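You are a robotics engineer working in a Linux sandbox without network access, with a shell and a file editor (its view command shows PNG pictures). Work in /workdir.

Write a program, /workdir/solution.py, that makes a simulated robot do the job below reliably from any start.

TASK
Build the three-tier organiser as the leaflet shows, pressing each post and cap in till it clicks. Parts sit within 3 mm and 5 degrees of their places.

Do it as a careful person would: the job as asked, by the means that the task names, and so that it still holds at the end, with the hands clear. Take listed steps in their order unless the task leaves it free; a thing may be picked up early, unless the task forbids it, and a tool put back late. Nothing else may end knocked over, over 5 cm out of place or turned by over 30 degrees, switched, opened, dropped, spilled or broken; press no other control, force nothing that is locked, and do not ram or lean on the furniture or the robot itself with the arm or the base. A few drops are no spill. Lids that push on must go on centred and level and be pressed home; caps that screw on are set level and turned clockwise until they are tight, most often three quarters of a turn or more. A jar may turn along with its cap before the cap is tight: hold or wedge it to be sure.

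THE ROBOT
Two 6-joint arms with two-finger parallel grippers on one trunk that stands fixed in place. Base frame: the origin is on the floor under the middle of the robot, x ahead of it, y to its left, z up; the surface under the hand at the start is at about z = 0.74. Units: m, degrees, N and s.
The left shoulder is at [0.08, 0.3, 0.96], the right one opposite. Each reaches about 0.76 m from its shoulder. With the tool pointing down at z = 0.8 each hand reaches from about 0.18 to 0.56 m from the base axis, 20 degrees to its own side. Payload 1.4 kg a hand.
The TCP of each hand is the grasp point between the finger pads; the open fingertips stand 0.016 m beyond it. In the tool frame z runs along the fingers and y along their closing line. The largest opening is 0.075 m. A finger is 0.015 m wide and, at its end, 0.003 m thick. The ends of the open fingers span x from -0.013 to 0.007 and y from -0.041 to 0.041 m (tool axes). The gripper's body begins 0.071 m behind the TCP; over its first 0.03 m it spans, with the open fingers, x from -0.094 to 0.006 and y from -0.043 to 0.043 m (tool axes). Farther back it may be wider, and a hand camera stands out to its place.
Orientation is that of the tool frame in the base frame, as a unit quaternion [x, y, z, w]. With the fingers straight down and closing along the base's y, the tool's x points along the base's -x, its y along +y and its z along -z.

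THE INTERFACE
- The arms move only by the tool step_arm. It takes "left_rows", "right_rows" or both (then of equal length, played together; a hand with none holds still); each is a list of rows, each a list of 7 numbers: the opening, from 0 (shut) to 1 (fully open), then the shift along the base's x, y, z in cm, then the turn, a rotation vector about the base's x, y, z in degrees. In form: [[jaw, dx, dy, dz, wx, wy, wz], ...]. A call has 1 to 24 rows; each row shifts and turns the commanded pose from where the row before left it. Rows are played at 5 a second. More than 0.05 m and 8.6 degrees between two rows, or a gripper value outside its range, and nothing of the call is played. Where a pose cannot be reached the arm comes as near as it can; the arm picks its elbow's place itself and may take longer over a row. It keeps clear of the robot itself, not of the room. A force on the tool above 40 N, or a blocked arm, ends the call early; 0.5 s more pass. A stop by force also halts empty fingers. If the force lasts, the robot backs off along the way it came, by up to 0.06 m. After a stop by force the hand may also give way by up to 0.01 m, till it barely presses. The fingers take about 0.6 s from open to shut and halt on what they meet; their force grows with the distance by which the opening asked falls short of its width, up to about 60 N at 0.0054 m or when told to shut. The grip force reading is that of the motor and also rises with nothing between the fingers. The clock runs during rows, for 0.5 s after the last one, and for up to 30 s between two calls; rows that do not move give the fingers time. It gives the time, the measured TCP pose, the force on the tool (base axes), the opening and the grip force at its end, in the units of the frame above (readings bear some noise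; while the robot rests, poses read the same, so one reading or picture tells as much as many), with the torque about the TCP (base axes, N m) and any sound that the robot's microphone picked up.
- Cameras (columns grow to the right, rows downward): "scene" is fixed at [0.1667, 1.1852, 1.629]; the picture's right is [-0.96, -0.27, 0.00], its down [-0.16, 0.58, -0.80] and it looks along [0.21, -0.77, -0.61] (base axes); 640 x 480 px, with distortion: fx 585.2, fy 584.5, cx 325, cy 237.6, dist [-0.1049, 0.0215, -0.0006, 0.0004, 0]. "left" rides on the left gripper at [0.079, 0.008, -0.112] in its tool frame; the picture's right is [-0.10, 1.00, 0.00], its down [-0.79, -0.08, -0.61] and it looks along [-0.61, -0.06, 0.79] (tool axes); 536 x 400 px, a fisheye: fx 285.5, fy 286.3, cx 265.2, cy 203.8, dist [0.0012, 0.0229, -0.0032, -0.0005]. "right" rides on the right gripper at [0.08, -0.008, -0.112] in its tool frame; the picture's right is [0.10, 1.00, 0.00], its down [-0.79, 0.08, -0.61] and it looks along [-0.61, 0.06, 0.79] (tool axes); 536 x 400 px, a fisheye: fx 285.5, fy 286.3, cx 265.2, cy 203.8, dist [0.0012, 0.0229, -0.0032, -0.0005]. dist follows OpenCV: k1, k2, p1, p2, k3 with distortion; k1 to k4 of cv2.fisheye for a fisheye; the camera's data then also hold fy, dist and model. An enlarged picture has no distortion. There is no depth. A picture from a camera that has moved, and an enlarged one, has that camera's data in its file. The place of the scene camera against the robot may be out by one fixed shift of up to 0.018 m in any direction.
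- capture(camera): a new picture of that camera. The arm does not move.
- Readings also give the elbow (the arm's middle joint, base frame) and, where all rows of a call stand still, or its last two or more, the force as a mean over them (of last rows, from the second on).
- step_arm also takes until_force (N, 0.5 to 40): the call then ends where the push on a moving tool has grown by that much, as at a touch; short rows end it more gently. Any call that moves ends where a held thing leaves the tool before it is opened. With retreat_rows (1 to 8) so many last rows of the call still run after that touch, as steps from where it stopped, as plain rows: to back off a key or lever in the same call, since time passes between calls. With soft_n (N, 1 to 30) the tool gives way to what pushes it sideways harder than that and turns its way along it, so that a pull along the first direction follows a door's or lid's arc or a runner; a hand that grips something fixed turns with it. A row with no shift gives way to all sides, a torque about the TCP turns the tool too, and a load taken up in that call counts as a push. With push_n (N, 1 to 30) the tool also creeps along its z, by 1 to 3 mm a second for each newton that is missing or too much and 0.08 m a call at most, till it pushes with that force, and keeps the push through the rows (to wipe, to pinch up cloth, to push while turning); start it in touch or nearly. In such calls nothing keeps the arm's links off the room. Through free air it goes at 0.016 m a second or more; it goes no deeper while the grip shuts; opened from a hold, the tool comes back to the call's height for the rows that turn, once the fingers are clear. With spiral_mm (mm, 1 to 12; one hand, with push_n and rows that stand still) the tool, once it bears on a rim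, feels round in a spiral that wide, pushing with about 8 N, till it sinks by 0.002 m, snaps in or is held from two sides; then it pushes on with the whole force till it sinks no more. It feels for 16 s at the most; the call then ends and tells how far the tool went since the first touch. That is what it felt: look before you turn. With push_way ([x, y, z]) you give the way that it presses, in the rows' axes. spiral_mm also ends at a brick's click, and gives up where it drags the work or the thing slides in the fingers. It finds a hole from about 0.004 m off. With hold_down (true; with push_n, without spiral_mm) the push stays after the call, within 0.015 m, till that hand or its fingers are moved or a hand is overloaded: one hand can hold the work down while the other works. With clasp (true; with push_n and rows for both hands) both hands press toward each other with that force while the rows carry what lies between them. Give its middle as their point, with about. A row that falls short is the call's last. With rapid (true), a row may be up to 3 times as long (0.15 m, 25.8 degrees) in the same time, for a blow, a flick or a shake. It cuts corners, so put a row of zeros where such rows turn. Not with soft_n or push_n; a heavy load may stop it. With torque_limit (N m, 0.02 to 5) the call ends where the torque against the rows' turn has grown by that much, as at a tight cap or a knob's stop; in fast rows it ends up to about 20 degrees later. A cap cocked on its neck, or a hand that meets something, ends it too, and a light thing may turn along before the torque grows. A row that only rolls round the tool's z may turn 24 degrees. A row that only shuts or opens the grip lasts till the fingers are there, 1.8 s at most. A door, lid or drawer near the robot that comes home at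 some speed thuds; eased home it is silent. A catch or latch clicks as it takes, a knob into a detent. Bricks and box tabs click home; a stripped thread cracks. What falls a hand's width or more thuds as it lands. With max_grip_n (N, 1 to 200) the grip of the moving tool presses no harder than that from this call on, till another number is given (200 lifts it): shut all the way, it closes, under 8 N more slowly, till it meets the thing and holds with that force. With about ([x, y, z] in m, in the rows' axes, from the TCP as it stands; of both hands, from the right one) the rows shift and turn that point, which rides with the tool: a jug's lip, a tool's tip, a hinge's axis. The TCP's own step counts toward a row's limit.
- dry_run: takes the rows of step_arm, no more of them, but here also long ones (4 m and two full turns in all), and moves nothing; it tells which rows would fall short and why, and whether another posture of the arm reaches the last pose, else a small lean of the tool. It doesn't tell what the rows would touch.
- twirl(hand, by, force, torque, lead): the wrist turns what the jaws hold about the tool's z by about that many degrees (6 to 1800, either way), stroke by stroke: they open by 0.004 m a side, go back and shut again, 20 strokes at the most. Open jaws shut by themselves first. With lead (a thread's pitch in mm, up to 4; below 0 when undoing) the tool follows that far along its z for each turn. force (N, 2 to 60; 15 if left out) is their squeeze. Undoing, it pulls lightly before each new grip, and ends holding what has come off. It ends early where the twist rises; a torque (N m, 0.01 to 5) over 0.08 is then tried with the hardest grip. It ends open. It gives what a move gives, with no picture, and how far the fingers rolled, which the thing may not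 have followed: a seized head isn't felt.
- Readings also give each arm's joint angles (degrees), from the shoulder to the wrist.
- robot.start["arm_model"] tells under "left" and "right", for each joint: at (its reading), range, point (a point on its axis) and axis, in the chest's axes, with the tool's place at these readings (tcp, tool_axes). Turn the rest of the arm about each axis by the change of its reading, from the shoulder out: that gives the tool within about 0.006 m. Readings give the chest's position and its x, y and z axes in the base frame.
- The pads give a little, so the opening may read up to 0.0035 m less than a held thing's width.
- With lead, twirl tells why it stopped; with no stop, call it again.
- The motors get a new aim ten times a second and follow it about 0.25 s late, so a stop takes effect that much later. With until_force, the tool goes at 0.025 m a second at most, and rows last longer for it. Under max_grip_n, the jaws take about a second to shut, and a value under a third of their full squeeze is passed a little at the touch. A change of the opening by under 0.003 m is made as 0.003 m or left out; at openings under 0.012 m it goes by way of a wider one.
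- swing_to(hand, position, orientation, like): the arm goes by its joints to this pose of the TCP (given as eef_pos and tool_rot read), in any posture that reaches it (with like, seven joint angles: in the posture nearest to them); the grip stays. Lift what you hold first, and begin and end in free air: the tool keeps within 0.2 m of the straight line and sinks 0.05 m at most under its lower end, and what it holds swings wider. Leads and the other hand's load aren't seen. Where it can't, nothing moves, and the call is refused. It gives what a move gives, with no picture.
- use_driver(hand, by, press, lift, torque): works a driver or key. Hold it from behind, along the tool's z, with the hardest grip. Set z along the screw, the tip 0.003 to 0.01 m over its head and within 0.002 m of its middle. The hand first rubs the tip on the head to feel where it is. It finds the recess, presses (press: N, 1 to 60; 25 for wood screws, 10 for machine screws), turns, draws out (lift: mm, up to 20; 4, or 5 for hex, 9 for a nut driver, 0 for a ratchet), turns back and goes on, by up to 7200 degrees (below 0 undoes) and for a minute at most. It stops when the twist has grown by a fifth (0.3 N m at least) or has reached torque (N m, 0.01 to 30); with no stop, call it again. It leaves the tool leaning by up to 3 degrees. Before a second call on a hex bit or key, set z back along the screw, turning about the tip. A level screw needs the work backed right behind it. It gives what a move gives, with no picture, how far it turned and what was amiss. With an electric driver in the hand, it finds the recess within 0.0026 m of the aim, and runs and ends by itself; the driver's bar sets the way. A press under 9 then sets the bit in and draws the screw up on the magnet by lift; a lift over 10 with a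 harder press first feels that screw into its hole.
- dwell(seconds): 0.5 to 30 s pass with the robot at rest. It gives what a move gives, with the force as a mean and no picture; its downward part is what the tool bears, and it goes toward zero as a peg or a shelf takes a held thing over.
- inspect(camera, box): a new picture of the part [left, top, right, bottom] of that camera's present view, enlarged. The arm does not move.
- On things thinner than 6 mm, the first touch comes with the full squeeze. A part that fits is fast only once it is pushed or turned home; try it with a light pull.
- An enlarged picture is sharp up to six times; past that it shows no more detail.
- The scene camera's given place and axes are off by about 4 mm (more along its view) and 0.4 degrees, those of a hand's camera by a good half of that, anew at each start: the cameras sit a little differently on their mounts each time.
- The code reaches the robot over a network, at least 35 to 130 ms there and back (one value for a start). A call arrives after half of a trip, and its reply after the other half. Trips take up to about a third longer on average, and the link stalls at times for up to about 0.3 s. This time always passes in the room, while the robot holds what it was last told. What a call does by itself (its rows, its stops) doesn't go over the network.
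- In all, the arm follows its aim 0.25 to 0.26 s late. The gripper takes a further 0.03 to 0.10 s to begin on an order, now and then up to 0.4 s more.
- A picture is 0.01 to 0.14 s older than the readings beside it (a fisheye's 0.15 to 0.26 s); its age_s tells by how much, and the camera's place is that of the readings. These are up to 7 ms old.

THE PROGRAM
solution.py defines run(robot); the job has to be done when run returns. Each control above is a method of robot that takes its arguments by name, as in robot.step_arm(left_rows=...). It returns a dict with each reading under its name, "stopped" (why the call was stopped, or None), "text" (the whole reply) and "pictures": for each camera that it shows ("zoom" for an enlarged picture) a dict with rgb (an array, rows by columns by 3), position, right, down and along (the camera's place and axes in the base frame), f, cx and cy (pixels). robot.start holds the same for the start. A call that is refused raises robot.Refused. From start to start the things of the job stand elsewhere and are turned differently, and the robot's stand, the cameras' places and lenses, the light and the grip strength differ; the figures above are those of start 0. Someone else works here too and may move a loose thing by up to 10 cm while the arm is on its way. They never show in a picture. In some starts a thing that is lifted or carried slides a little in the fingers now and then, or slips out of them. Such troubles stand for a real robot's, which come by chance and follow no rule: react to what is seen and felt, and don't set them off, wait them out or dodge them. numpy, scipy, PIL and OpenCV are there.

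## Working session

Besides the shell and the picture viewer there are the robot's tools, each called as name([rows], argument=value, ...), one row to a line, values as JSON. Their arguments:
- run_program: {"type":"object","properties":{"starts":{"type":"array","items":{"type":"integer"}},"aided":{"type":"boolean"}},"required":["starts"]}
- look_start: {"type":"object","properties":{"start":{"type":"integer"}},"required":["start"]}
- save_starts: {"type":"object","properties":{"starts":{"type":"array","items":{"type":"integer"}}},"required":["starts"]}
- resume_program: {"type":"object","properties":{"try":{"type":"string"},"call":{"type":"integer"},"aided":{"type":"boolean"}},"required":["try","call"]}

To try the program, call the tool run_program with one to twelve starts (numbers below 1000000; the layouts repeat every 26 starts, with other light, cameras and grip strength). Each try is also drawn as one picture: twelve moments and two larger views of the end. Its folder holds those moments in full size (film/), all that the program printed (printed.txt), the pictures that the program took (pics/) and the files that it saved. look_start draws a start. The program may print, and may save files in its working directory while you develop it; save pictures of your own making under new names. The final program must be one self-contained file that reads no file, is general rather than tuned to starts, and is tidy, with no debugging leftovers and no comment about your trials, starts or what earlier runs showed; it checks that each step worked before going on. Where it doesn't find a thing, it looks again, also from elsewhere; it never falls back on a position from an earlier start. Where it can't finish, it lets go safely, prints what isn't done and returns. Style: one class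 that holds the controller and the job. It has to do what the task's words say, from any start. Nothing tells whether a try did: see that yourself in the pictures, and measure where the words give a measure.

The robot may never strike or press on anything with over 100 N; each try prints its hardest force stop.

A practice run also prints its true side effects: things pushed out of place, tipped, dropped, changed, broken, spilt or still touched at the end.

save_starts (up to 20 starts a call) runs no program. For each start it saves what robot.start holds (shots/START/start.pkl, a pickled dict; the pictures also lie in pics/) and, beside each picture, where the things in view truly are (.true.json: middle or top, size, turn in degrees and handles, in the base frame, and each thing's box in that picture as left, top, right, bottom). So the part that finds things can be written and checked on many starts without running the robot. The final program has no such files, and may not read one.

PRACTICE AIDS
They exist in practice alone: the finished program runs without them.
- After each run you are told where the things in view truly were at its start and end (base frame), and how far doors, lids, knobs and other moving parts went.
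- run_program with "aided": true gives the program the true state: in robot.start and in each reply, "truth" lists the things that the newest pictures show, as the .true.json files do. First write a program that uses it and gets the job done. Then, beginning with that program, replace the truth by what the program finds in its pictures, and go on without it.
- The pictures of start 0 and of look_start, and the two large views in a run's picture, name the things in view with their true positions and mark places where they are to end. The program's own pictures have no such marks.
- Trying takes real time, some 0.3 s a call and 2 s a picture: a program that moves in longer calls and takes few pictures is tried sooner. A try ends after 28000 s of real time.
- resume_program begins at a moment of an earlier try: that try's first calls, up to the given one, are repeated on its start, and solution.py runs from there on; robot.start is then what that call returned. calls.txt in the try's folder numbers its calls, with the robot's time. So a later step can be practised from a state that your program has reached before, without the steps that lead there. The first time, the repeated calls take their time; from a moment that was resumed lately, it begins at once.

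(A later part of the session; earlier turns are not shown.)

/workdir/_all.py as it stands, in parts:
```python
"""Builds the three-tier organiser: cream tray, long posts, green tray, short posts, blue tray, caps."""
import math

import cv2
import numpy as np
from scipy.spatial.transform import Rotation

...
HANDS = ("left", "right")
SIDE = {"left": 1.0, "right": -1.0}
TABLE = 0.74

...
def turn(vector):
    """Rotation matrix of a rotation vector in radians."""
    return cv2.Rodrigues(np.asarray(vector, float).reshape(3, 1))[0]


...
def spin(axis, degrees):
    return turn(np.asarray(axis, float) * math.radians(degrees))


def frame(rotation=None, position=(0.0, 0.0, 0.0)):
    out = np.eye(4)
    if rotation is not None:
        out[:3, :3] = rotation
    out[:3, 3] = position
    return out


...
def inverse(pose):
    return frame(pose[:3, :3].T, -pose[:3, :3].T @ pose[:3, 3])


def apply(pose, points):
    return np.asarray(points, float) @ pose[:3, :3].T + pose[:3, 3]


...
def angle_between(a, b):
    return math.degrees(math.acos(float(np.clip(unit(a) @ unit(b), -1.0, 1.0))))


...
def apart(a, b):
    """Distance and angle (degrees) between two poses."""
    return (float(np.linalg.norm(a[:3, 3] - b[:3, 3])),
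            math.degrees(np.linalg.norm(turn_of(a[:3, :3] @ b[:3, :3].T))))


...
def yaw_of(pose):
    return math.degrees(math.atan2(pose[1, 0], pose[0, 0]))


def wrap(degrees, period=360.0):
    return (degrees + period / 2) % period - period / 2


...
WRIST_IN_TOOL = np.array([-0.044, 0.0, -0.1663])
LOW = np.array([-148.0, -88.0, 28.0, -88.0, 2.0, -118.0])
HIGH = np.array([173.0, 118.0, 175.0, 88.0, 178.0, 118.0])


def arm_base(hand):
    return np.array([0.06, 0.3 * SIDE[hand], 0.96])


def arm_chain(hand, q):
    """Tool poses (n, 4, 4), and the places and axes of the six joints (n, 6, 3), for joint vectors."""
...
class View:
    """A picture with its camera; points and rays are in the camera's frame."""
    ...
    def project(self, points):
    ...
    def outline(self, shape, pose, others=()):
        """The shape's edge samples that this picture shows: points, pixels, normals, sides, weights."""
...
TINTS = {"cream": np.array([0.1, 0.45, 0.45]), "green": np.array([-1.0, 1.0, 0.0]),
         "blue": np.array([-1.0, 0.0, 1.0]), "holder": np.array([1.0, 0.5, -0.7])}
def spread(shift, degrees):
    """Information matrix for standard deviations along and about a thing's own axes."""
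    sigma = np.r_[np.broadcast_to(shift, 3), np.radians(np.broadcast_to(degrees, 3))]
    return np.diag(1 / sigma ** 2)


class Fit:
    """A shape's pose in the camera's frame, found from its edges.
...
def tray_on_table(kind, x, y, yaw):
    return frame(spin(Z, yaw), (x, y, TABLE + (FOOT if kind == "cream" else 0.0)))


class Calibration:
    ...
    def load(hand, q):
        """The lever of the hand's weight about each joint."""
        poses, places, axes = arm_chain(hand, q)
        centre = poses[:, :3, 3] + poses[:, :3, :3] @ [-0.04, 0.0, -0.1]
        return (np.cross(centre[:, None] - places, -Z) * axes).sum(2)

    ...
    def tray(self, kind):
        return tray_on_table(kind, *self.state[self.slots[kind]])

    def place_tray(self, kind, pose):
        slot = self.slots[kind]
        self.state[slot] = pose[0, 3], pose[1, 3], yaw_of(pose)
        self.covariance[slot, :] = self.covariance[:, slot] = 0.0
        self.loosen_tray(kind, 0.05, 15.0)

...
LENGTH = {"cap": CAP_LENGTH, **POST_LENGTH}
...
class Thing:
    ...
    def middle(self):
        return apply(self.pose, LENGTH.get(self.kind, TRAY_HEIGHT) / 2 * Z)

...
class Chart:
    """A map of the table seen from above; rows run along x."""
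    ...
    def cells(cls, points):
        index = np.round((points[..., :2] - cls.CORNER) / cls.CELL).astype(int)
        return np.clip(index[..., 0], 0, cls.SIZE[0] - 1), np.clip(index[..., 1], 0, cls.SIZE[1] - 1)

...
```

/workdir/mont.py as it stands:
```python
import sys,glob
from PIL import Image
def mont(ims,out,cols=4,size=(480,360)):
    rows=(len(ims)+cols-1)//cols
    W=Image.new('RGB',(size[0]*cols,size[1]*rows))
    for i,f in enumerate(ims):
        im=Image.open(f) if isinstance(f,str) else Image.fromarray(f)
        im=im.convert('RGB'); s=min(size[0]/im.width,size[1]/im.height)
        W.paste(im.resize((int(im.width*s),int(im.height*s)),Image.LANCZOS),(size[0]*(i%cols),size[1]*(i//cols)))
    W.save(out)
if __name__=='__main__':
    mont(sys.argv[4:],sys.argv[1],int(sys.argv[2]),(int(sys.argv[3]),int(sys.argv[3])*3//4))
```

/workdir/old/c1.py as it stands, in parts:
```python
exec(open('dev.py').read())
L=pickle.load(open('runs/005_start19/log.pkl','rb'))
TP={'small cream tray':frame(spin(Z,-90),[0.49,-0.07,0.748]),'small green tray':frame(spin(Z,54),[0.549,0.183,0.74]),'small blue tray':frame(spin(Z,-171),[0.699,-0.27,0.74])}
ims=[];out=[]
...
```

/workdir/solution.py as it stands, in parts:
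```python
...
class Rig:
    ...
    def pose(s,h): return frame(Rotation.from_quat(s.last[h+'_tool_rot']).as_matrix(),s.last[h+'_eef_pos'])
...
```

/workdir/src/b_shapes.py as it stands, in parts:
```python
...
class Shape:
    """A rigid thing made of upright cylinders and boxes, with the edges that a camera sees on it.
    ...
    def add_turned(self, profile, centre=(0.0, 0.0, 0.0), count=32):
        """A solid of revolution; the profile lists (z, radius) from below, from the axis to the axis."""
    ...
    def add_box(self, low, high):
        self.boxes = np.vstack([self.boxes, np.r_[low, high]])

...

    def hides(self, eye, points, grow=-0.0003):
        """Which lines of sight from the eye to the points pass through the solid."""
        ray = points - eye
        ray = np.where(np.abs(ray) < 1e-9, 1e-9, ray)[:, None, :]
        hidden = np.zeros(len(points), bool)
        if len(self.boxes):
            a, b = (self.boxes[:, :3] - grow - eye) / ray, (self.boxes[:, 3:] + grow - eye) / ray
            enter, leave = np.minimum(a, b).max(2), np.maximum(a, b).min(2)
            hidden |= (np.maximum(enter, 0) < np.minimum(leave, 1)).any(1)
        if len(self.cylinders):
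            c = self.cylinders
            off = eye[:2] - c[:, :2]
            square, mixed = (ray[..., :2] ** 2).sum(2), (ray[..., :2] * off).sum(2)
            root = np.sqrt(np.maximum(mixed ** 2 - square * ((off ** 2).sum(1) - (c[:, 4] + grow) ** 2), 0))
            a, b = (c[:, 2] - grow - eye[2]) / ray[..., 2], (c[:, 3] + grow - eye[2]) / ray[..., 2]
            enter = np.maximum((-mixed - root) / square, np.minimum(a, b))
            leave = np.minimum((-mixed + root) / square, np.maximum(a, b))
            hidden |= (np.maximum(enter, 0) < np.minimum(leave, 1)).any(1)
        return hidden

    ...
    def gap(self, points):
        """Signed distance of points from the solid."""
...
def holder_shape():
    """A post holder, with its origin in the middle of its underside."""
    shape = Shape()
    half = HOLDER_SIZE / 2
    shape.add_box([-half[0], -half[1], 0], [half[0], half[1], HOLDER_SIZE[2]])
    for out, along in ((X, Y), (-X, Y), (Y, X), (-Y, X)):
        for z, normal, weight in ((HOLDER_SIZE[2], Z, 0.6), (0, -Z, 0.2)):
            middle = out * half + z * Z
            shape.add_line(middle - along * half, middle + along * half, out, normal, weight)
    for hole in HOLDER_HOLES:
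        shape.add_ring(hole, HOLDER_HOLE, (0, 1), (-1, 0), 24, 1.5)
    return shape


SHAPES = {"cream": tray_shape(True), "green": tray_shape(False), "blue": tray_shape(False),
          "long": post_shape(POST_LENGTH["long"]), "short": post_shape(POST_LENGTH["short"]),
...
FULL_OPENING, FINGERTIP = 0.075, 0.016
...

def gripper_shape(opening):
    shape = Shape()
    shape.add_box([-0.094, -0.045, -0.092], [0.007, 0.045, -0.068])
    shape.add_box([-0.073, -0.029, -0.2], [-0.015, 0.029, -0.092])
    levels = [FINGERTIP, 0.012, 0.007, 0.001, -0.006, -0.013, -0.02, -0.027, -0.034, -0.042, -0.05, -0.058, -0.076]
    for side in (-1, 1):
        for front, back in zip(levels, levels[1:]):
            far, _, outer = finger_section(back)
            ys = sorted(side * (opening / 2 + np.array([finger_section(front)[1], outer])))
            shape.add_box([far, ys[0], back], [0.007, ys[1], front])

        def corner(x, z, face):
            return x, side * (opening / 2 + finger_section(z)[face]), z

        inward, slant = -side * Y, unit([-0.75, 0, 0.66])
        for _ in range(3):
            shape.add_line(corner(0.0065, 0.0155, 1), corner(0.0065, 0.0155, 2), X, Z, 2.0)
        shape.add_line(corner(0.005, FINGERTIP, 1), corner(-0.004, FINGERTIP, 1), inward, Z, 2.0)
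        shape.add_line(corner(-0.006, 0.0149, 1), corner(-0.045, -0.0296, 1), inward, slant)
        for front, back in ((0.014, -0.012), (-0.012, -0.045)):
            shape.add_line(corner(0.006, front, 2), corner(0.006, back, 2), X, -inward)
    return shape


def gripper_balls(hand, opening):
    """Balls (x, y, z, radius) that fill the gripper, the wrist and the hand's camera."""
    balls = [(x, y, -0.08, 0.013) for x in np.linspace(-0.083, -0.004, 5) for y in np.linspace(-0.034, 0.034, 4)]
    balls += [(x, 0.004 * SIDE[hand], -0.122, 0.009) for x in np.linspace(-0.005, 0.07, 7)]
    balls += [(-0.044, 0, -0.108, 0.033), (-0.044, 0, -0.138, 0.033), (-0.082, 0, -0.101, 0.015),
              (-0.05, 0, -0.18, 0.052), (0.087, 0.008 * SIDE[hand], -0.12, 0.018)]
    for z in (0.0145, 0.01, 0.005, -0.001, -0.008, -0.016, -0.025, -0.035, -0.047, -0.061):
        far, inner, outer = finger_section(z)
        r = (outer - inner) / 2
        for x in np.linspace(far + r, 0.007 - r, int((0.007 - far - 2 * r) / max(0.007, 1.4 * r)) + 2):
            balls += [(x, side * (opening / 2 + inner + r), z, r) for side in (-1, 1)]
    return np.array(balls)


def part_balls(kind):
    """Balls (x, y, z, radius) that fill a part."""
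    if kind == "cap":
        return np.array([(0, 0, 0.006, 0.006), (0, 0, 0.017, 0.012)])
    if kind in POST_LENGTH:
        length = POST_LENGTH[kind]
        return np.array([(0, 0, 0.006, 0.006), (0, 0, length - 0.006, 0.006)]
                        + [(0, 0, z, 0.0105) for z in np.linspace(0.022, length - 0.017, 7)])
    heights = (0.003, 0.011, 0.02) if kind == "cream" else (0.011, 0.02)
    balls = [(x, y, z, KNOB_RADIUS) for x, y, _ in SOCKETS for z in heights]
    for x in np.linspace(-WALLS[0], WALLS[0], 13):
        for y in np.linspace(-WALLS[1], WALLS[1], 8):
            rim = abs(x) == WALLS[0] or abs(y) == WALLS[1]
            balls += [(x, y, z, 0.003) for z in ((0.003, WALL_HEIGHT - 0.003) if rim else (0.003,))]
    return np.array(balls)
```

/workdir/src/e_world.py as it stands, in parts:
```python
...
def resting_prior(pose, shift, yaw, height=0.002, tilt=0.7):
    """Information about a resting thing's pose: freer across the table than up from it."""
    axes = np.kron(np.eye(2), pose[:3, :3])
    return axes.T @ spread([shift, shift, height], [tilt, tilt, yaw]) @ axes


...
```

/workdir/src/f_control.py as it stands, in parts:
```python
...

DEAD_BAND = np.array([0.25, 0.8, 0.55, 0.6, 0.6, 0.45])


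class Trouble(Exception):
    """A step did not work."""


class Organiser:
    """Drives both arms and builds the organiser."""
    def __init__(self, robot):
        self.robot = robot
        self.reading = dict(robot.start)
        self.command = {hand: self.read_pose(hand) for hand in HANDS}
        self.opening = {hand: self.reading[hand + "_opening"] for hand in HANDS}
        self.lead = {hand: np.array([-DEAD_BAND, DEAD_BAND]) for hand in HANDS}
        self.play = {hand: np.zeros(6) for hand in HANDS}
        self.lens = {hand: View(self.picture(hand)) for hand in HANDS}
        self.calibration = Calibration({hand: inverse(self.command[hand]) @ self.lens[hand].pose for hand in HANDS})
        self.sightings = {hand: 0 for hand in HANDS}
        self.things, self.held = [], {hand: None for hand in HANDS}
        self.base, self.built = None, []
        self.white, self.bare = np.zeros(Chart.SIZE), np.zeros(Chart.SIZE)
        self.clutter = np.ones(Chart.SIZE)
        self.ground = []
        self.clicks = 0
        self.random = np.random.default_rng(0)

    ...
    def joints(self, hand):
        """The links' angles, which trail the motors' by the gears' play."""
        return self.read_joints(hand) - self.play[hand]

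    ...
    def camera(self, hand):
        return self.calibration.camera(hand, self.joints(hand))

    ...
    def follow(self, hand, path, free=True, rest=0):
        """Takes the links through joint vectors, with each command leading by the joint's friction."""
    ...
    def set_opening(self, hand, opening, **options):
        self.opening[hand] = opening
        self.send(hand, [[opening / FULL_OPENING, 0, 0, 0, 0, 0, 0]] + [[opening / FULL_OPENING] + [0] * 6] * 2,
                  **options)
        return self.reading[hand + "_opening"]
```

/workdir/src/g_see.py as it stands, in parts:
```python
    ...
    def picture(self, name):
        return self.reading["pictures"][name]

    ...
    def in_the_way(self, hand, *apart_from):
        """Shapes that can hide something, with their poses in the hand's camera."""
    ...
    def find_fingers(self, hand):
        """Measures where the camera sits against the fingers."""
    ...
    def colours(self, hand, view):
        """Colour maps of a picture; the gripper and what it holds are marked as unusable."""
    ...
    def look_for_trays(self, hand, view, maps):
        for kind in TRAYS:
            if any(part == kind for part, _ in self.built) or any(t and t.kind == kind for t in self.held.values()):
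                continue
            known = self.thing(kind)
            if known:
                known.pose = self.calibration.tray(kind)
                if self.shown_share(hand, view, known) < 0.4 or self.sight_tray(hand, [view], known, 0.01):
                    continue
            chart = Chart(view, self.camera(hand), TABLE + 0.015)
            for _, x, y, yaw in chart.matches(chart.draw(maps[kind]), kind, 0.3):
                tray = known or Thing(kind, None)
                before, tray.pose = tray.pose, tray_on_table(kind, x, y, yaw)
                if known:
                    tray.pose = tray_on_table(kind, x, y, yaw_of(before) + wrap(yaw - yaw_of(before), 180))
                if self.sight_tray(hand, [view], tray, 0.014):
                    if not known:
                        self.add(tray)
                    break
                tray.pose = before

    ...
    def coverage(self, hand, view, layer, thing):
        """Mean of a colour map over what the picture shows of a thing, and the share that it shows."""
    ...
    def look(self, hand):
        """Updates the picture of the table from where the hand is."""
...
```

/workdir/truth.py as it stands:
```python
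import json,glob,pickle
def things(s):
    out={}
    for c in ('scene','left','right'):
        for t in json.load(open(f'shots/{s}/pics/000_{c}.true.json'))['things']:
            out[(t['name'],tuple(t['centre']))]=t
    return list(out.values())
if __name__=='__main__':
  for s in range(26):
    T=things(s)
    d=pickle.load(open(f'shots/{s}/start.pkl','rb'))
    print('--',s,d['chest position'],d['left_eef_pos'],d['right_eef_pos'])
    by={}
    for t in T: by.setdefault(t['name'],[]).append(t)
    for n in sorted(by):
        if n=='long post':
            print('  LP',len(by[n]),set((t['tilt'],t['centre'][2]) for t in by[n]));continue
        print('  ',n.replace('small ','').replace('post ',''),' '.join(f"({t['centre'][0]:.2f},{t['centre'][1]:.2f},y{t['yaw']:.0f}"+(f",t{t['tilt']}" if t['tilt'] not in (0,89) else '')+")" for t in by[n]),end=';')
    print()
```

```bash
cd /workdir; cat > src/h_move.py <<'EOF'

    # ------------------------------------------------------------ keeping clear

    def arm_balls(self, hand, path, opening, load=None):
        """Centres (n, m, 3) and radii of balls that fill the forearm, the gripper and its load."""
        balls = gripper_balls(hand, round(opening, 3)).copy()
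        balls[:, 3] += 0.035 * np.linalg.norm(balls[:, :3] - FINGERTIP * Z, axis=1)
        if load:
            part = part_balls(load.kind)
            balls = np.vstack([balls, np.column_stack([apply(load.pose, part[:, :3]), part[:, 3]])])
        tools = self.calibration.tools(hand, path)
        centres = balls[:, :3] @ tools[:, :3, :3].transpose(0, 2, 1) + tools[:, None, :3, 3]
        places = arm_chain(hand, path)[1]
        share = np.linspace(0.4, 1, 4)[:, None]
        forearm = places[:, 2:3] + share * (places[:, 3:4] - places[:, 2:3])
        return np.concatenate([centres, forearm], 1), np.r_[balls[:, 3], [0.055] * 4]

    def room(self, centres, radii, apart_from=(), horizon=0.04):
        """How far each ball is from the nearest thing on the table, up to a horizon."""
        gaps = np.where(centres[:, 2] < TABLE + 0.3, self.clutter[Chart.cells(centres)], 1.0) - radii
        for thing in self.things:
            if thing not in apart_from:
                local = apply(inverse(thing.pose), centres)
                low, high = thing.shape.bounds()
                near = np.maximum(low - local, local - high).max(1) < radii + horizon
                gaps[near] = np.minimum(gaps[near], thing.shape.gap(local[near]) - radii[near])
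        return np.minimum(gaps, horizon)

    def clearance(self, hand, path, opening, load=None, apart_from=(), other_arm=False):
        """The least distance between the arm and the room for each joint vector."""
        centres, radii = self.arm_balls(hand, np.reshape(path, (-1, 6)), opening, load)
        count, radii = len(centres), np.tile(radii, len(centres))
        centres = centres.reshape(-1, 3)
        gaps = np.minimum(self.room(centres, radii, apart_from), centres[:, 2] - radii - TABLE)
        near = centres[:, 0] < 0.28
        gaps[near] = np.minimum(gaps[near], CHEST.gap(centres[near]) - radii[near])
        if other_arm:
            other = OTHER[hand]
            theirs, sizes = self.arm_balls(other, self.joints(other)[None], self.opening[other], self.held[other])
            gaps = np.minimum(gaps, cKDTree(theirs[0]).query(centres, distance_upper_bound=0.2)[0] - radii - 0.055)
        return gaps.reshape(count, -1).min(1)

    def route(self, hand, goal):
        """Joint vectors from where the arm is to a goal, arching over what is in the way."""
        start = self.joints(hand)
        ends = self.clearance(hand, [start, goal], self.opening[hand], self.held[hand], other_arm=True)
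        detours = [np.array([0, -back, fold, 0, 0, 0.0]) for back, fold in
                   ((0, 0), (5, 0), (10, 0), (16, 0), (16, 10), (24, 0), (28, 18), (35, 5), (0, -14), (10, -20))]
        detours += list(self.random.normal([0, -15, 0, 0, 0, 0], [18, 12, 14, 18, 18, 10], (60, 6)))
        best, best_spare = None, -1.0
        for detour in detours:
            share = 0.5 - 0.5 * np.cos(np.linspace(0, math.pi, 120))[:, None]
            path = start + share * (goal - start) + np.sin(math.pi * share) ** 0.7 * detour
            path = np.clip(path, np.minimum(LOW, np.minimum(start, goal)), np.maximum(HIGH, np.maximum(start, goal)))
            way = np.r_[0, np.cumsum(np.abs(np.diff(path, axis=0)) @ JOINT_LEVERS)]
            marks = np.linspace(0, way[-1], int(way[-1] / 0.02) + 3)
            path = np.column_stack([np.interp(marks, way, column) for column in path.T])
            need = np.minimum(0.025, np.minimum(ends[0] + 0.1 * marks, ends[1] + 0.1 * marks[::-1]) - 0.003)
            gaps = self.clearance(hand, path, self.opening[hand], self.held[hand], other_arm=True)
            spare = np.where(gaps > np.minimum(need, 0.008), gaps - need, -1.0).min()
            if spare > best_spare:
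                best, best_spare = path, spare
            if spare >= 0:
                break
        if best is None:
            raise Trouble(f"the {hand} arm has no free way")
        stride = 2 if self.held[hand] else 3
        keep = sorted({*range(2, len(best) - 2, stride), 1, len(best) - 2, len(best) - 1})
        return best[keep]

    def travel(self, hand, goal):
        if np.abs(goal - self.joints(hand)).max() > 1.0:
            self.follow(hand, self.route(hand, goal), rest=1)

    def park(self, hand):
        self.travel(hand, PARKED)
EOF
python3 - <<'EOF'
import re
p='/workdir/src/a_base.py'; s=open(p).read()
s=s.replace('import math\n','import math\nfrom functools import lru_cache\n').replace('from scipy.spatial.transform','from scipy.spatial import cKDTree\nfrom scipy.spatial.transform')
s=s.replace('TABLE = 0.74','OTHER = {"left": "right", "right": "left"}\nTABLE = 0.74')
s=s.replace('''HIGH = np.array([173.0, 118.0, 175.0, 88.0, 178.0, 118.0])
''','''HIGH = np.array([173.0, 118.0, 155.0, 88.0, 170.0, 118.0])
JOINT_LEVERS = np.radians([0.45, 0.4, 0.35, 0.25, 0.2, 0.12])
''').replace('[-148.0, -88.0, 28.0, -88.0, 2.0, -118.0]','[-148.0, -88.0, 24.0, -88.0, 10.0, -118.0]')
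open(p,'w').write(s)
p='/workdir/src/b_shapes.py'; s=open(p).read()
s=s.replace('def gripper_balls','@lru_cache(None)\ndef gripper_balls').replace('def part_balls','@lru_cache(None)\ndef part_balls').replace('def gripper_shape','@lru_cache(16)\ndef gripper_shape')
s=s.replace('''    def hides(self''','''    def bounds(self):
        x, y, z0, z1, r = self.cylinders.T
        corners = np.vstack([self.boxes.reshape(-1, 3), np.column_stack([x - r, y - r, z0]),
                             np.column_stack([x + r, y + r, z1])])
        return corners.min(0), corners.max(0)

    def hides(self''')
s=s.replace('''SHAPES = {"cream"''','''def chest_shape():
    """The robot's chest and shoulders, in the base frame."""
    shape = Shape()
    shape.add_box([-0.15, -0.47, 0.6], [0.16, 0.47, 0.9])
    for hand in HANDS:
        shape.add_turned([(-0.1, 0), (-0.1, 0.07), (0.15, 0.07), (0.15, 0)], arm_base(hand))
    return shape


CHEST = chest_shape()
SHAPES = {"cream"''')
open(p,'w').write(s)
p='/workdir/src/f_control.py'; s=open(p).read()
s=s.replace('''0.6, 0.45])
''','''0.6, 0.45])
PARKED = np.array([-45.0, 0.0, 100.0, 78.0, 90.0, -60.0])
OUTLOOKS = np.array([[0, 0, 100, 55, 90, 0], [10, 35, 50, 65, 90, -75], [25, 30, 55, 65, 90, 60],
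                     [45, 10, 90, 60, 90, 10], [50, 10, 90, 80, 80, 70], [0, -5, 108, 74, 90, 20],
                     [-25, 25, 70, 60, 90, 40], [-30, 5, 100, 65, 90, -20], PARKED], float)
''',1)
open(p,'w').write(s)
p='/workdir/src/g_see.py'; s=open(p).read()
s=s.replace('''                if known:
                    tray.pose = tray_on_table(kind, x, y, yaw_of(before) + wrap(yaw - yaw_of(before), 180))
''','''                if known:
                    tray.pose = tray_on_table(kind, x, y, yaw_of(before) + wrap(yaw - yaw_of(before), 180))
                else:
                    self.calibration.place_tray(kind, tray.pose)
''')
s+='''
    def survey(self):
        """Looks over the whole table with each hand in turn."""
        for hand in HANDS[::-1]:
            self.park(OTHER[hand])
            self.set_opening(hand, 0.02)
            for outlook in OUTLOOKS:
                self.travel(hand, outlook)
                self.look(hand)
'''
open(p,'w').write(s)
EOF
cat > devtail.py <<'EOF'


# ================= development harness (not part of the final program)
import pickle, os, time, traceback, json
np.set_printoptions(precision=2, suppress=True, linewidth=170)
KIND={'small cream tray':'cream','small green tray':'green','small blue tray':'blue','long post':'long','short post':'short','post cap':'cap','post holder':'holder'}
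def strip(r):
    r=dict(r); r['pictures']={k:{a:b for a,b in p.items() if a!='rgb'} for k,p in r.get('pictures',{}).items()}; return r
class Recorder:
    def __init__(self, robot, n=0):
        self.robot, self.start, self.Refused, self.n = robot, robot.start, robot.Refused, n
        self.file=open('log.pkl','wb'); self.truth=robot.start.get('truth'); self.wait=0
        self.put('start',{},robot.start)
    def put(self,name,kw,r):
        s=strip(r)
        for k,p in r.get('pictures',{}).items(): s['pictures'][k]['png']=cv2.imencode('.png',np.ascontiguousarray(p['rgb']),[cv2.IMWRITE_PNG_COMPRESSION,1])[1]
        pickle.dump((self.n,name,kw,s),self.file); self.file.flush()
    def __getattr__(self,name):
        def call(**kw):
            t=time.time(); r=getattr(self.robot,name)(**kw); self.n+=1; self.wait+=time.time()-t
            if r.get('truth'): self.truth=r['truth']
            self.put(name,kw,r); return r
        return call
def checkpoint(o,label):
    if not isinstance(o.robot,Recorder): return
    d={k:v for k,v in o.__dict__.items() if k!='robot'}; d['reading']=strip(d['reading'])
    d['lens']={h:lean(v) for h,v in d['lens'].items()}
    class P(pickle.Pickler):
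        def reducer_override(s,obj):
            if type(obj).__name__ in ('Thing','Shape','View','Calibration','Move','Grasp'): return (dict,({'__cls':type(obj).__name__},),None,None,iter(obj.__dict__.items()))
            return NotImplemented
    with open(f'ck_{o.robot.n:04d}.pkl','wb') as f: P(f).dump(d)
    print(f'[ck {o.robot.n} t={o.reading["clock"]:.0f}]',label)
def lean(v):
    w=View.__new__(View); w.__dict__={k:x for k,x in v.__dict__.items() if k not in('rgb','tone','usable')}; return w
def revive(x,memo):
    if id(x) in memo: return memo[id(x)]
    if isinstance(x,dict):
        if '__cls' in x:
            c=globals()[x['__cls']]; o=memo[id(x)]=c.__new__(c); o.__dict__={k:revive(v,memo) for k,v in x.items() if k!='__cls'}; return o
        return {k:revive(v,memo) for k,v in x.items()}
    if isinstance(x,(list,tuple)): return type(x)(revive(v,memo) for v in x)
    return x
def restore(o,path):
    raw=pickle.load(open(path,'rb')); o.__dict__.update(revive(raw,{}))
    for t in o.things+[t for t in o.held.values() if t]:
        if t is not o.base: t.shape=SHAPES[t.kind]
def begin(robot):
    """Organiser, restored from /workdir/resume.txt when this is a resumed try."""
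    if robot.start['clock']>0:
        path=open('/workdir/resume.txt').read().strip(); o=Organiser.__new__(Organiser)
        o.robot=Recorder(robot,int(path[-8:-4])); restore(o,path); o.reading.update({k:v for k,v in robot.start.items() if k!='pictures'}); return o,True
    return Organiser(Recorder(robot)),False
def layout_truth():
    s=int(os.getcwd().split('start')[-1].split('_')[0])%26; out={}
    for c in ('scene','left','right'):
        for t in json.load(open(f'/workdir/shots/{s}/pics/000_{c}.true.json'))['things']: out[(t['name'],tuple(t['centre']))]=t
    return list(out.values())
def compare(o,truth):
    left=list(o.things); line=[]
    for t in truth:
        k=KIND.get(t['name'])
        if not k: continue
        c=np.array(t['centre']); m=min([x for x in left if x.kind==k],key=lambda x:np.linalg.norm(x.middle[:2]-c[:2]),default=None)
        if m is None or np.linalg.norm(m.middle[:2]-c[:2])>0.03: line.append(f'MISSING {k}{c}'); continue
        left.remove(m); e=np.linalg.norm(m.middle[:2]-c[:2])*1000
        ax=spin(Z,t['yaw'])@spin(Y,t['tilt'])
        a=angle_between(ax[:,2],m.pose[:3,2]) if k in LENGTH else abs(wrap(yaw_of(m.pose)-t['yaw'],180))
        line.append(f'{k[0:2]}{e:.0f}'+(f'/ANGLE{a:.0f}' if a>5 else ''))
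    print(' '.join(line),'| extra:',[(x.kind,x.attitude,x.middle[:2].round(2).tolist()) for x in left])
EOF
cat > build.py <<'EOF'
import glob,sys
s=''.join(open(f).read() for f in sorted(glob.glob('/workdir/src/*.py')))
if len(sys.argv)>1: s+=open('/workdir/devtail.py').read()+'\n'+open(sys.argv[1]).read()
open('/workdir/solution.py','w').write(s); compile(s,'solution.py','exec')
EOF
cat > dev.py <<'EOF'
import glob,pickle,json,time,sys,os
_src=''.join(open(_f).read() for _f in sorted(glob.glob('/workdir/src/*.py')))+open('/workdir/devtail.py').read()
open('/workdir/_all.py','w').write(_src);exec(compile(_src,'/workdir/_all.py','exec'))
from mont import mont
def draw(v,items,scale=1,img=None):
    im=cv2.resize(v.rgb.astype(np.uint8),None,fx=scale,fy=scale,interpolation=cv2.INTER_CUBIC) if img is None else img
    for it in items:
        _,px,n,s,w=v.outline(it[0],it[1],it[3] if len(it)>3 else ())
        for p in px: cv2.circle(im,tuple(np.round(((p+0.5)*scale-0.5)*16).astype(int)),10,it[2] if len(it)>2 else (255,0,0),-1,cv2.LINE_AA,4)
    return im
def true_pose(t):
    k=KIND[t['name']]
    R=spin(Z,t['yaw'])@spin(Y,t['tilt'])
    off={'cream':0.011,'green':0.015,'blue':0.015,'long':0.053,'short':0.0405,'cap':0.0135,'holder':0.0105}[k]
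    return k,frame(R,np.array(t['centre'])-R@Z*off)
def loadpic(f):
    j=json.load(open(f[:-4]+'.json')); j['rgb']=cv2.imread(f)[:,:,::-1]; return View(j)
def rundir(r): return glob.glob(f'/workdir/runs/{int(r):03d}_*')[0]
def loadlog(r):
    out={}
    with open(rundir(r)+'/log.pkl','rb') as f:
        while True:
            try: n,name,kw,s=pickle.load(f)
            except EOFError: return out
            out[n]=(name,kw,s)
def decoded(s):
    s=dict(s); s['pictures']={k:{**p,'rgb':cv2.imdecode(p['png'],1)} for k,p in s['pictures'].items()}; return s
class Ended(BaseException): pass
class Replay:
    """Gives back the logged replies, as long as the same calls are made."""
    class Refused(Exception): pass
    def __init__(self,r,n=None):
        self.log=loadlog(r); self.n=min(self.log) if n is None else n; self.start=decoded(self.log[self.n][2])
    def __getattr__(self,name):
        def call(**kw):
            self.n+=1
            if self.n not in self.log or self.log[self.n][0]!=name: raise Ended(self.n,name)
            return decoded(self.log[self.n][2])
        return call
def replay(r,n=None):
    if n is None: return Organiser(Replay(r))
    o=Organiser.__new__(Organiser); o.robot=Replay(r,n); restore(o,rundir(r)+f'/ck_{n:04d}.pkl'); return o
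EOF
mkdir -p x; cat > x/survey.py <<'EOF'
def run(robot):
    o,_=begin(robot); t=time.time()
    for hand in HANDS:
        o.set_opening(hand,0.03); print(hand,o.find_fingers(hand),o.calibration.finger_shift[hand]*1000)
    o.survey()
    checkpoint(o,'surveyed')
    compare(o,layout_truth()); print(o.sightings,time.time()-t,o.robot.wait)
EOF
python3 build.py x/survey.py
```

```text
(no output)
```

run_program(starts=[0])

```text
start 0: the program ran to its end; ended at 106 s after 86 calls; force stops 0; side effects: none; picture: runs/007_start0/film.png
truly, at the start (base frame, m): small cream tray middle [0.497, 0.05, 0.759], turned 158.0 degrees; small green tray middle [0.535, 0.417, 0.755], turned 152.0 degrees; small blue tray middle [0.47, -0.404, 0.755], turned 102.0 degrees; long post middle [0.35, 0.343, 0.8], turned -95.0 degrees; long post middle [0.345, 0.296, 0.8], turned -95.0 degrees; long post middle [0.341, 0.248, 0.8], turned -95.0 degrees; long post middle [0.336, 0.2, 0.8], turned -95.0 degrees; short post middle [0.305, 0.056, 0.75], turned -153.0 degrees; short post middle [0.271, -0.247, 0.75], turned -72.0 degrees; short post middle [0.589, -0.145, 0.75], turned 130.0 degrees; short post middle [0.601, -0.213, 0.75], turned -145.0 degrees; post cap middle [0.257, 0.312, 0.753], turned 23.0 degrees; post cap middle [0.358, 0.52, 0.753], turned 9.0 degrees; post cap middle [0.441, -0.09, 0.753], turned 114.0 degrees; post cap middle [0.253, -0.353, 0.753], turned 129.0 degrees; post holder middle [0.348, 0.319, 0.75], turned -95.0 degrees
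truly, at the end (base frame, m): small cream tray middle [0.497, 0.05, 0.759], turned 158.0 degrees; small green tray middle [0.535, 0.417, 0.755], turned 152.0 degrees; small blue tray middle [0.47, -0.404, 0.755], turned 102.0 degrees; long post middle [0.35, 0.343, 0.8], turned -95.0 degrees; long post middle [0.345, 0.296, 0.8], turned -95.0 degrees; long post middle [0.341, 0.248, 0.8], turned -95.0 degrees; long post middle [0.336, 0.2, 0.8], turned -95.0 degrees; short post middle [0.305, 0.056, 0.75], turned -153.0 degrees; short post middle [0.271, -0.247, 0.75], turned -72.0 degrees; short post middle [0.589, -0.145, 0.75], turned 130.0 degrees; short post middle [0.601, -0.213, 0.75], turned -145.0 degrees; post cap middle [0.257, 0.312, 0.753], turned 23.0 degrees; post cap middle [0.358, 0.52, 0.753], turned 9.0 degrees; post cap middle [0.441, -0.09, 0.753], turned 114.0 degrees; post cap middle [0.253, -0.353, 0.753], turned 129.0 degrees; post holder middle [0.348, 0.319, 0.75], turned -95.0 degrees
left True [ 0.53 -0.09  0.96]
right True [ 0.29 -2.55 -0.68]
[ck 86 t=106] surveyed
cr3 gr3 bl5 lo3 lo3 lo4 lo4 sh2/ANGLE178 sh4/ANGLE177 sh10/ANGLE95 sh6/ANGLE94 ca5 ca5 ca4 ca4 ho4 | extra: [('holder', 'upright', [0.33, -0.27])]
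{'left': 12, 'right': 12} 119.16025233268738 85.774658203125
```

```bash
cd /workdir; cat > t1.py <<'EOF'
from dev import *
o=replay(int(sys.argv[1])); ims=[]
old=Organiser.identify
def ident(s,hand,view,guesses,**k):
    r=old(s,hand,view,guesses,**k)
    im=draw(view,[(r.shape,inverse(s.camera(hand))@r.pose)] if r else [],1)
    cv2.putText(im,f'{s.robot.n} {r.kind} {r.attitude} {np.degrees(np.arctan2(r.pose[1,2],r.pose[0,2])):.0f} {r.middle[:2].round(2)}' if r else f'{s.robot.n} none {guesses[0].kind}',(5,30),0,0.8,(255,255,0),2); ims.append(im); return r
Organiser.identify=ident
try:
    for hand in HANDS:
        o.set_opening(hand,0.03); o.find_fingers(hand)
    o.survey()
except Ended as e: print('ended',e)
mont(ims[:24],'pics/a.png',6,(260,260)); print(len(ims))
EOF
time python3 t1.py 7; python3 -c "
from truth import *
for t in things(0):
    if 'short' in t['name']: print(t)"
```

```text
43
{'name': 'short post', 'centre': [0.305, 0.056, 0.75], 'size': [0.022, 0.022, 0.081], 'yaw': -153.0, 'tilt': 89, 'foot_top_z': [0.738, 0.762], 'box': [521, 112, 545, 163]}
{'name': 'short post', 'centre': [0.271, -0.247, 0.75], 'size': [0.022, 0.022, 0.081], 'yaw': -72.0, 'tilt': 89, 'foot_top_z': [0.738, 0.762], 'box': [348, 52, 420, 88]}
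{'name': 'short post', 'centre': [0.589, -0.145, 0.75], 'size': [0.022, 0.022, 0.081], 'yaw': 130.0, 'tilt': 89, 'foot_top_z': [0.736, 0.764]}
{'name': 'short post', 'centre': [0.601, -0.213, 0.75], 'size': [0.022, 0.022, 0.081], 'yaw': -145.0, 'tilt': 89, 'foot_top_z': [0.736, 0.764]}
real	0m30.908s
user	0m40.848s
sys	0m0.781s
```

View /workdir/pics/a.png

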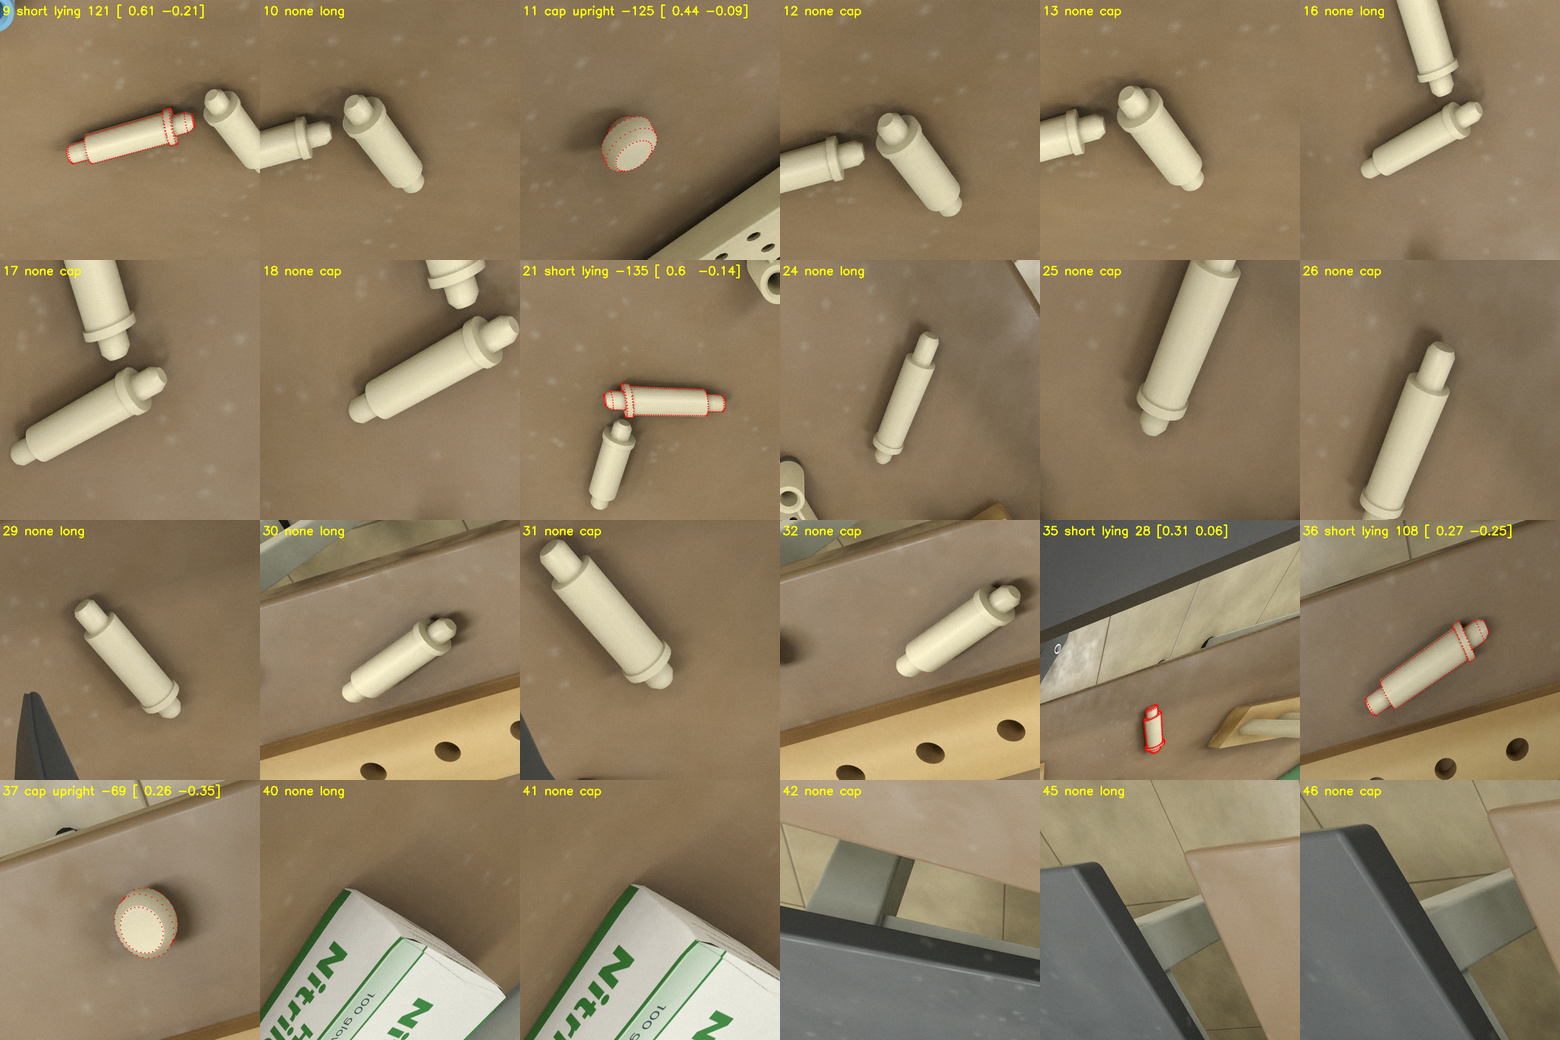

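```bash
cd /workdir; cat > t2.py <<'EOF'
from dev import *
o=replay(int(sys.argv[1])); data=[]
old=Organiser.identify
def ident(s,hand,view,guesses,**k):
    import copy
    g0=[(g.kind,g.pose.copy()) for g in guesses]
    data.append(dict(n=s.robot.n,pic=s.picture('zoom'),camera=s.camera(hand),guesses=g0))
    r=old(s,hand,view,guesses,**k)
    if guesses[0].kind!='cap' and s.robot.n<33:
        maps=s.colours(hand,view)
        for (kk,p),g in zip(g0,guesses):
            if kk=='short':
                fit=Fit([view],g.shape,inverse(s.camera(hand))@p,resting_prior(p,0.008,12),0.007,TINTS['cream'],s.in_the_way(hand))
                print(s.robot.n,kk,round(fit.score,2),round(fit.count),np.array(s.coverage(hand,view,maps['cream'],g)),np.array(apart(p,g.pose))*[1000,1],end=' | ')
        print()
    return r
Organiser.identify=ident
try:
    for hand in HANDS:
        o.set_opening(hand,0.03); o.find_fingers(hand)
    o.survey()
except Ended as e: print('ended',e)
pickle.dump(data,open('zooms.pkl','wb'))
EOF
python3 t2.py 7
```

```text
9 short 0.59 110 [0.88 1.  ] [4.51 0.97] | 9 short 0.47 76 [0.81 1.  ] [5.62 3.48] | 
10 short 0.37 63 [0.91 1.  ] [5.23 3.61] | 10 short 0.36 58 [0.95 1.  ] [1.77 3.49] | 
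16 short 0.33 58 [0.91 1.  ] [4.43 3.15] | 16 short 0.48 84 [0.92 1.  ] [1.54 2.58] | 
21 short 0.39 67 [0.92 1.  ] [5.17 0.48] | 21 short 0.52 96 [0.93 1.  ] [2.61 2.62] | 
24 short 0.49 86 [0.94 1.  ] [3.39 2.56] | 24 short 0.41 71 [0.9 1. ] [8.54 1.24] | 
29 short 0.47 83 [0.94 1.  ] [2.51 2.91] | 29 short 0.31 55 [0.92 1.  ] [5.23 2.8 ] | 
30 short 0.48 82 [0.76 1.  ] [3.88 0.49] | 30 short 0.28 49 [0.74 1.  ] [3.52 0.99] | 
```

```bash
cd /workdir; cat > t3.py <<'EOF'
from dev import *
data=pickle.load(open('zooms.pkl','rb'))
ims=[]
for d in data:
    if d['n'] in (9,21,24,29,30,36):
        v=View(d['pic']); into=inverse(d['camera'])
        fits=[Fit([v],SHAPES[k],into@p,resting_prior(p,0.008,12,0.01,3),0.007,TINTS['cream']) for k,p in d['guesses'] if k=='short']
        f=max(fits,key=lambda f:f.score)
        im=draw(v,[(SHAPES['short'],f.pose)],2)
        c=v.project(apply(f.pose,0.04*Z))[0]*2; x,y=np.clip(c-300,0,1072-600).astype(int)
        ims.append(im[y:y+600,x:x+600]); print(d['n'],f.score,v.focal,(d['camera']@f.pose)[:3,2:].T*[[57],[1000]])
mont(ims,'pics/a.png',3,(520,520))
EOF
python3 t3.py
```

```text
9 0.6091670848631876 [1428.2 1428.2] [[ -28.93   49.1     1.02]
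 [ 627.5  -246.98  749.6 ]]
21 0.5263782596577928 [1125.4 1125.4] [[ -39.84  -40.74    1.24]
 [ 625.95 -111.85  750.09]]
24 0.5228155169281852 [985.8 985.8] [[ 50.29  26.83  -0.11]
 [270.58  38.96 754.92]]
29 0.48745544915383887 [1593.3 1593.3] [[-50.49 -25.92   5.33]
 [336.35  72.5  766.13]]
30 0.5427866045476211 [1456. 1456.] [[ -17.85   53.94    4.53]
 [ 283.21 -276.08  760.95]]
36 0.5873949349283166 [998.1 998.1] [[ -17.57   54.19    1.88]
 [ 287.15 -284.22  750.04]]
```

View /workdir/pics/a.png

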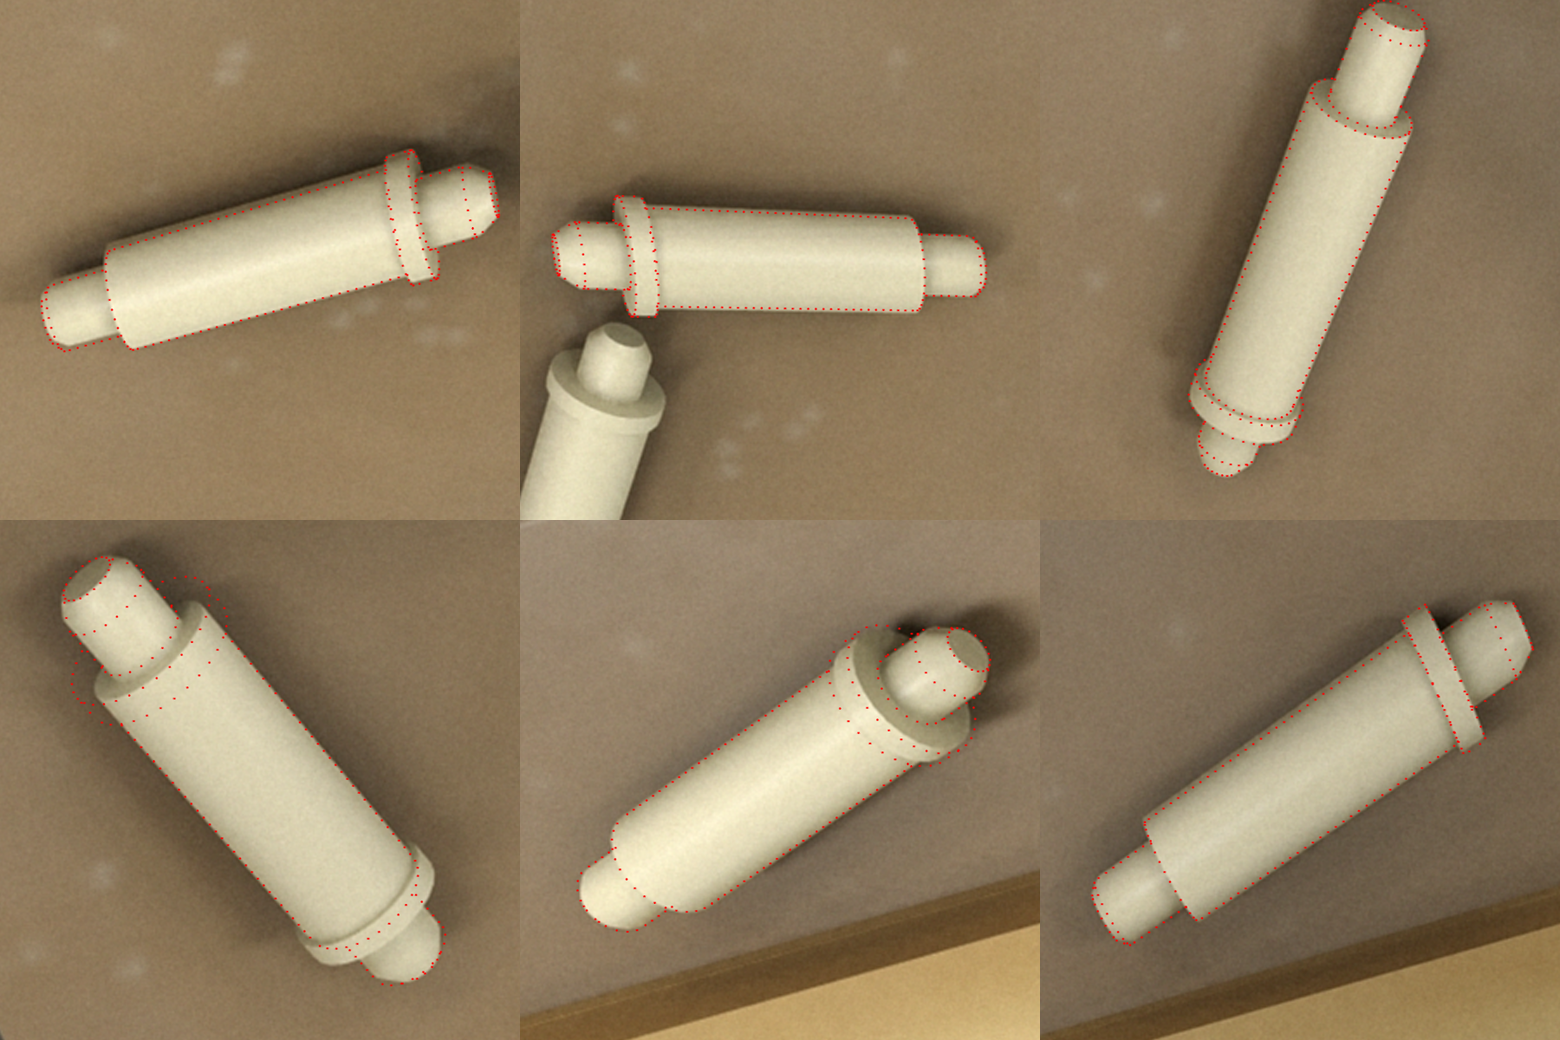

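```bash
cd /workdir; cat > t3.py <<'EOF'
from dev import *
data=pickle.load(open('zooms.pkl','rb'))
def post(p):
    s=Shape(); L=81
    s.add_turned([(z/1e3,r/1e3) for z,r in [(0,0),(0,p['tip']),(p['ch'],p['peg']),(p['pl'],p['peg']),(p['pl'],p['body']),(L-p['tl']-p['cl'],p['body']),(L-p['tl']-p['cl'],p['col']),(L-p['tl'],p['col']),(L-p['tl'],p['tpeg']),(L-p['tch'],p['tpeg']),(L,p['ttip']),(L,0)]]); return s
def cap(p):
    s=Shape(); L=27
    s.add_turned([(z/1e3,r/1e3) for z,r in [(0,0),(0,4.5),(1.5,6),(p['pl'],6),(p['pl'],p['head']),(L-p['ch'],p['head']),(L,p['top']),(L,0)]]); return s
def tune(make,P,kind,ns):
    S=[]
    for d in data:
        if ns is None or d['n'] in ns:
            g=[p for k,p in d['guesses'] if k==kind]
            if not g: continue
            v=View(d['pic']); into=inverse(d['camera'])
            f=max([Fit([v],make(P),into@p,resting_prior(p,0.008,12,0.004,2),0.007,TINTS['cream']) for p in g[:2]],key=lambda f:f.score)
            if ns or f.score>0.5: S.append([v,f.pose]); print(d['n'],round(f.score,2),end='; ')
    def ev(P,upd=False):
        sh=make(P); t=[]
        for s in S:
            f=Fit([s[0]],sh,s[1],spread(0.004,3),0.0004,TINTS['cream']); t.append(f.score)
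            if upd: s[1]=f.pose
        return np.mean(t)
    for step in (0.4,0.2,0.2,0.1):
        for k in P:
            ev(P,True); ds=[-step,0,step]; sc=[ev({**P,k:P[k]+x}) for x in ds]; P[k]=round(P[k]+ds[int(np.argmax(sc))],2)
        print(P,max(sc))
tune(post,dict(body=9.5,col=11,peg=6,tpeg=6,pl=14,tl=12,cl=4,tip=4.5,ch=1.5,ttip=3.7,tch=4),'short',(9,10,16,21,24,29,30,36))
tune(cap,dict(head=11.3,top=8,ch=5,pl=12),'cap',None)
EOF
python3 t3.py
```

```text
9 0.77; 10 0.75; 16 0.77; 21 0.78; 24 0.78; 29 0.76; 30 0.73; 36 0.79; {'body': 9.5, 'col': 10.6, 'peg': 6, 'tpeg': 6, 'pl': 14, 'tl': 12, 'cl': 4, 'tip': 4.5, 'ch': 1.9, 'ttip': 3.7, 'tch': 3.6} 0.779835173399615
{'body': 9.5, 'col': 10.8, 'peg': 6, 'tpeg': 6, 'pl': 14, 'tl': 12, 'cl': 4.2, 'tip': 4.5, 'ch': 2.1, 'ttip': 3.7, 'tch': 3.4} 0.7893002647608292
{'body': 9.5, 'col': 10.8, 'peg': 6, 'tpeg': 6, 'pl': 14, 'tl': 12, 'cl': 4.2, 'tip': 4.5, 'ch': 2.1, 'ttip': 3.7, 'tch': 3.2} 0.7900815404885103
{'body': 9.5, 'col': 10.8, 'peg': 6, 'tpeg': 6, 'pl': 13.9, 'tl': 12, 'cl': 4.1, 'tip': 4.5, 'ch': 2.1, 'ttip': 3.8, 'tch': 3.1} 0.7908511373315492
11 0.72; 37 0.64; 78 0.66; 79 0.7; {'head': 11.3, 'top': 8.4, 'ch': 4.6, 'pl': 11.6} 0.7292769264641231
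{'head': 11.5, 'top': 8.4, 'ch': 4.8, 'pl': 11.6} 0.7502587194276515
{'head': 11.5, 'top': 8.4, 'ch': 4.8, 'pl': 11.6} 0.7504654373409386
{'head': 11.5, 'top': 8.5, 'ch': 4.8, 'pl': 11.7} 0.7500772995312687
```

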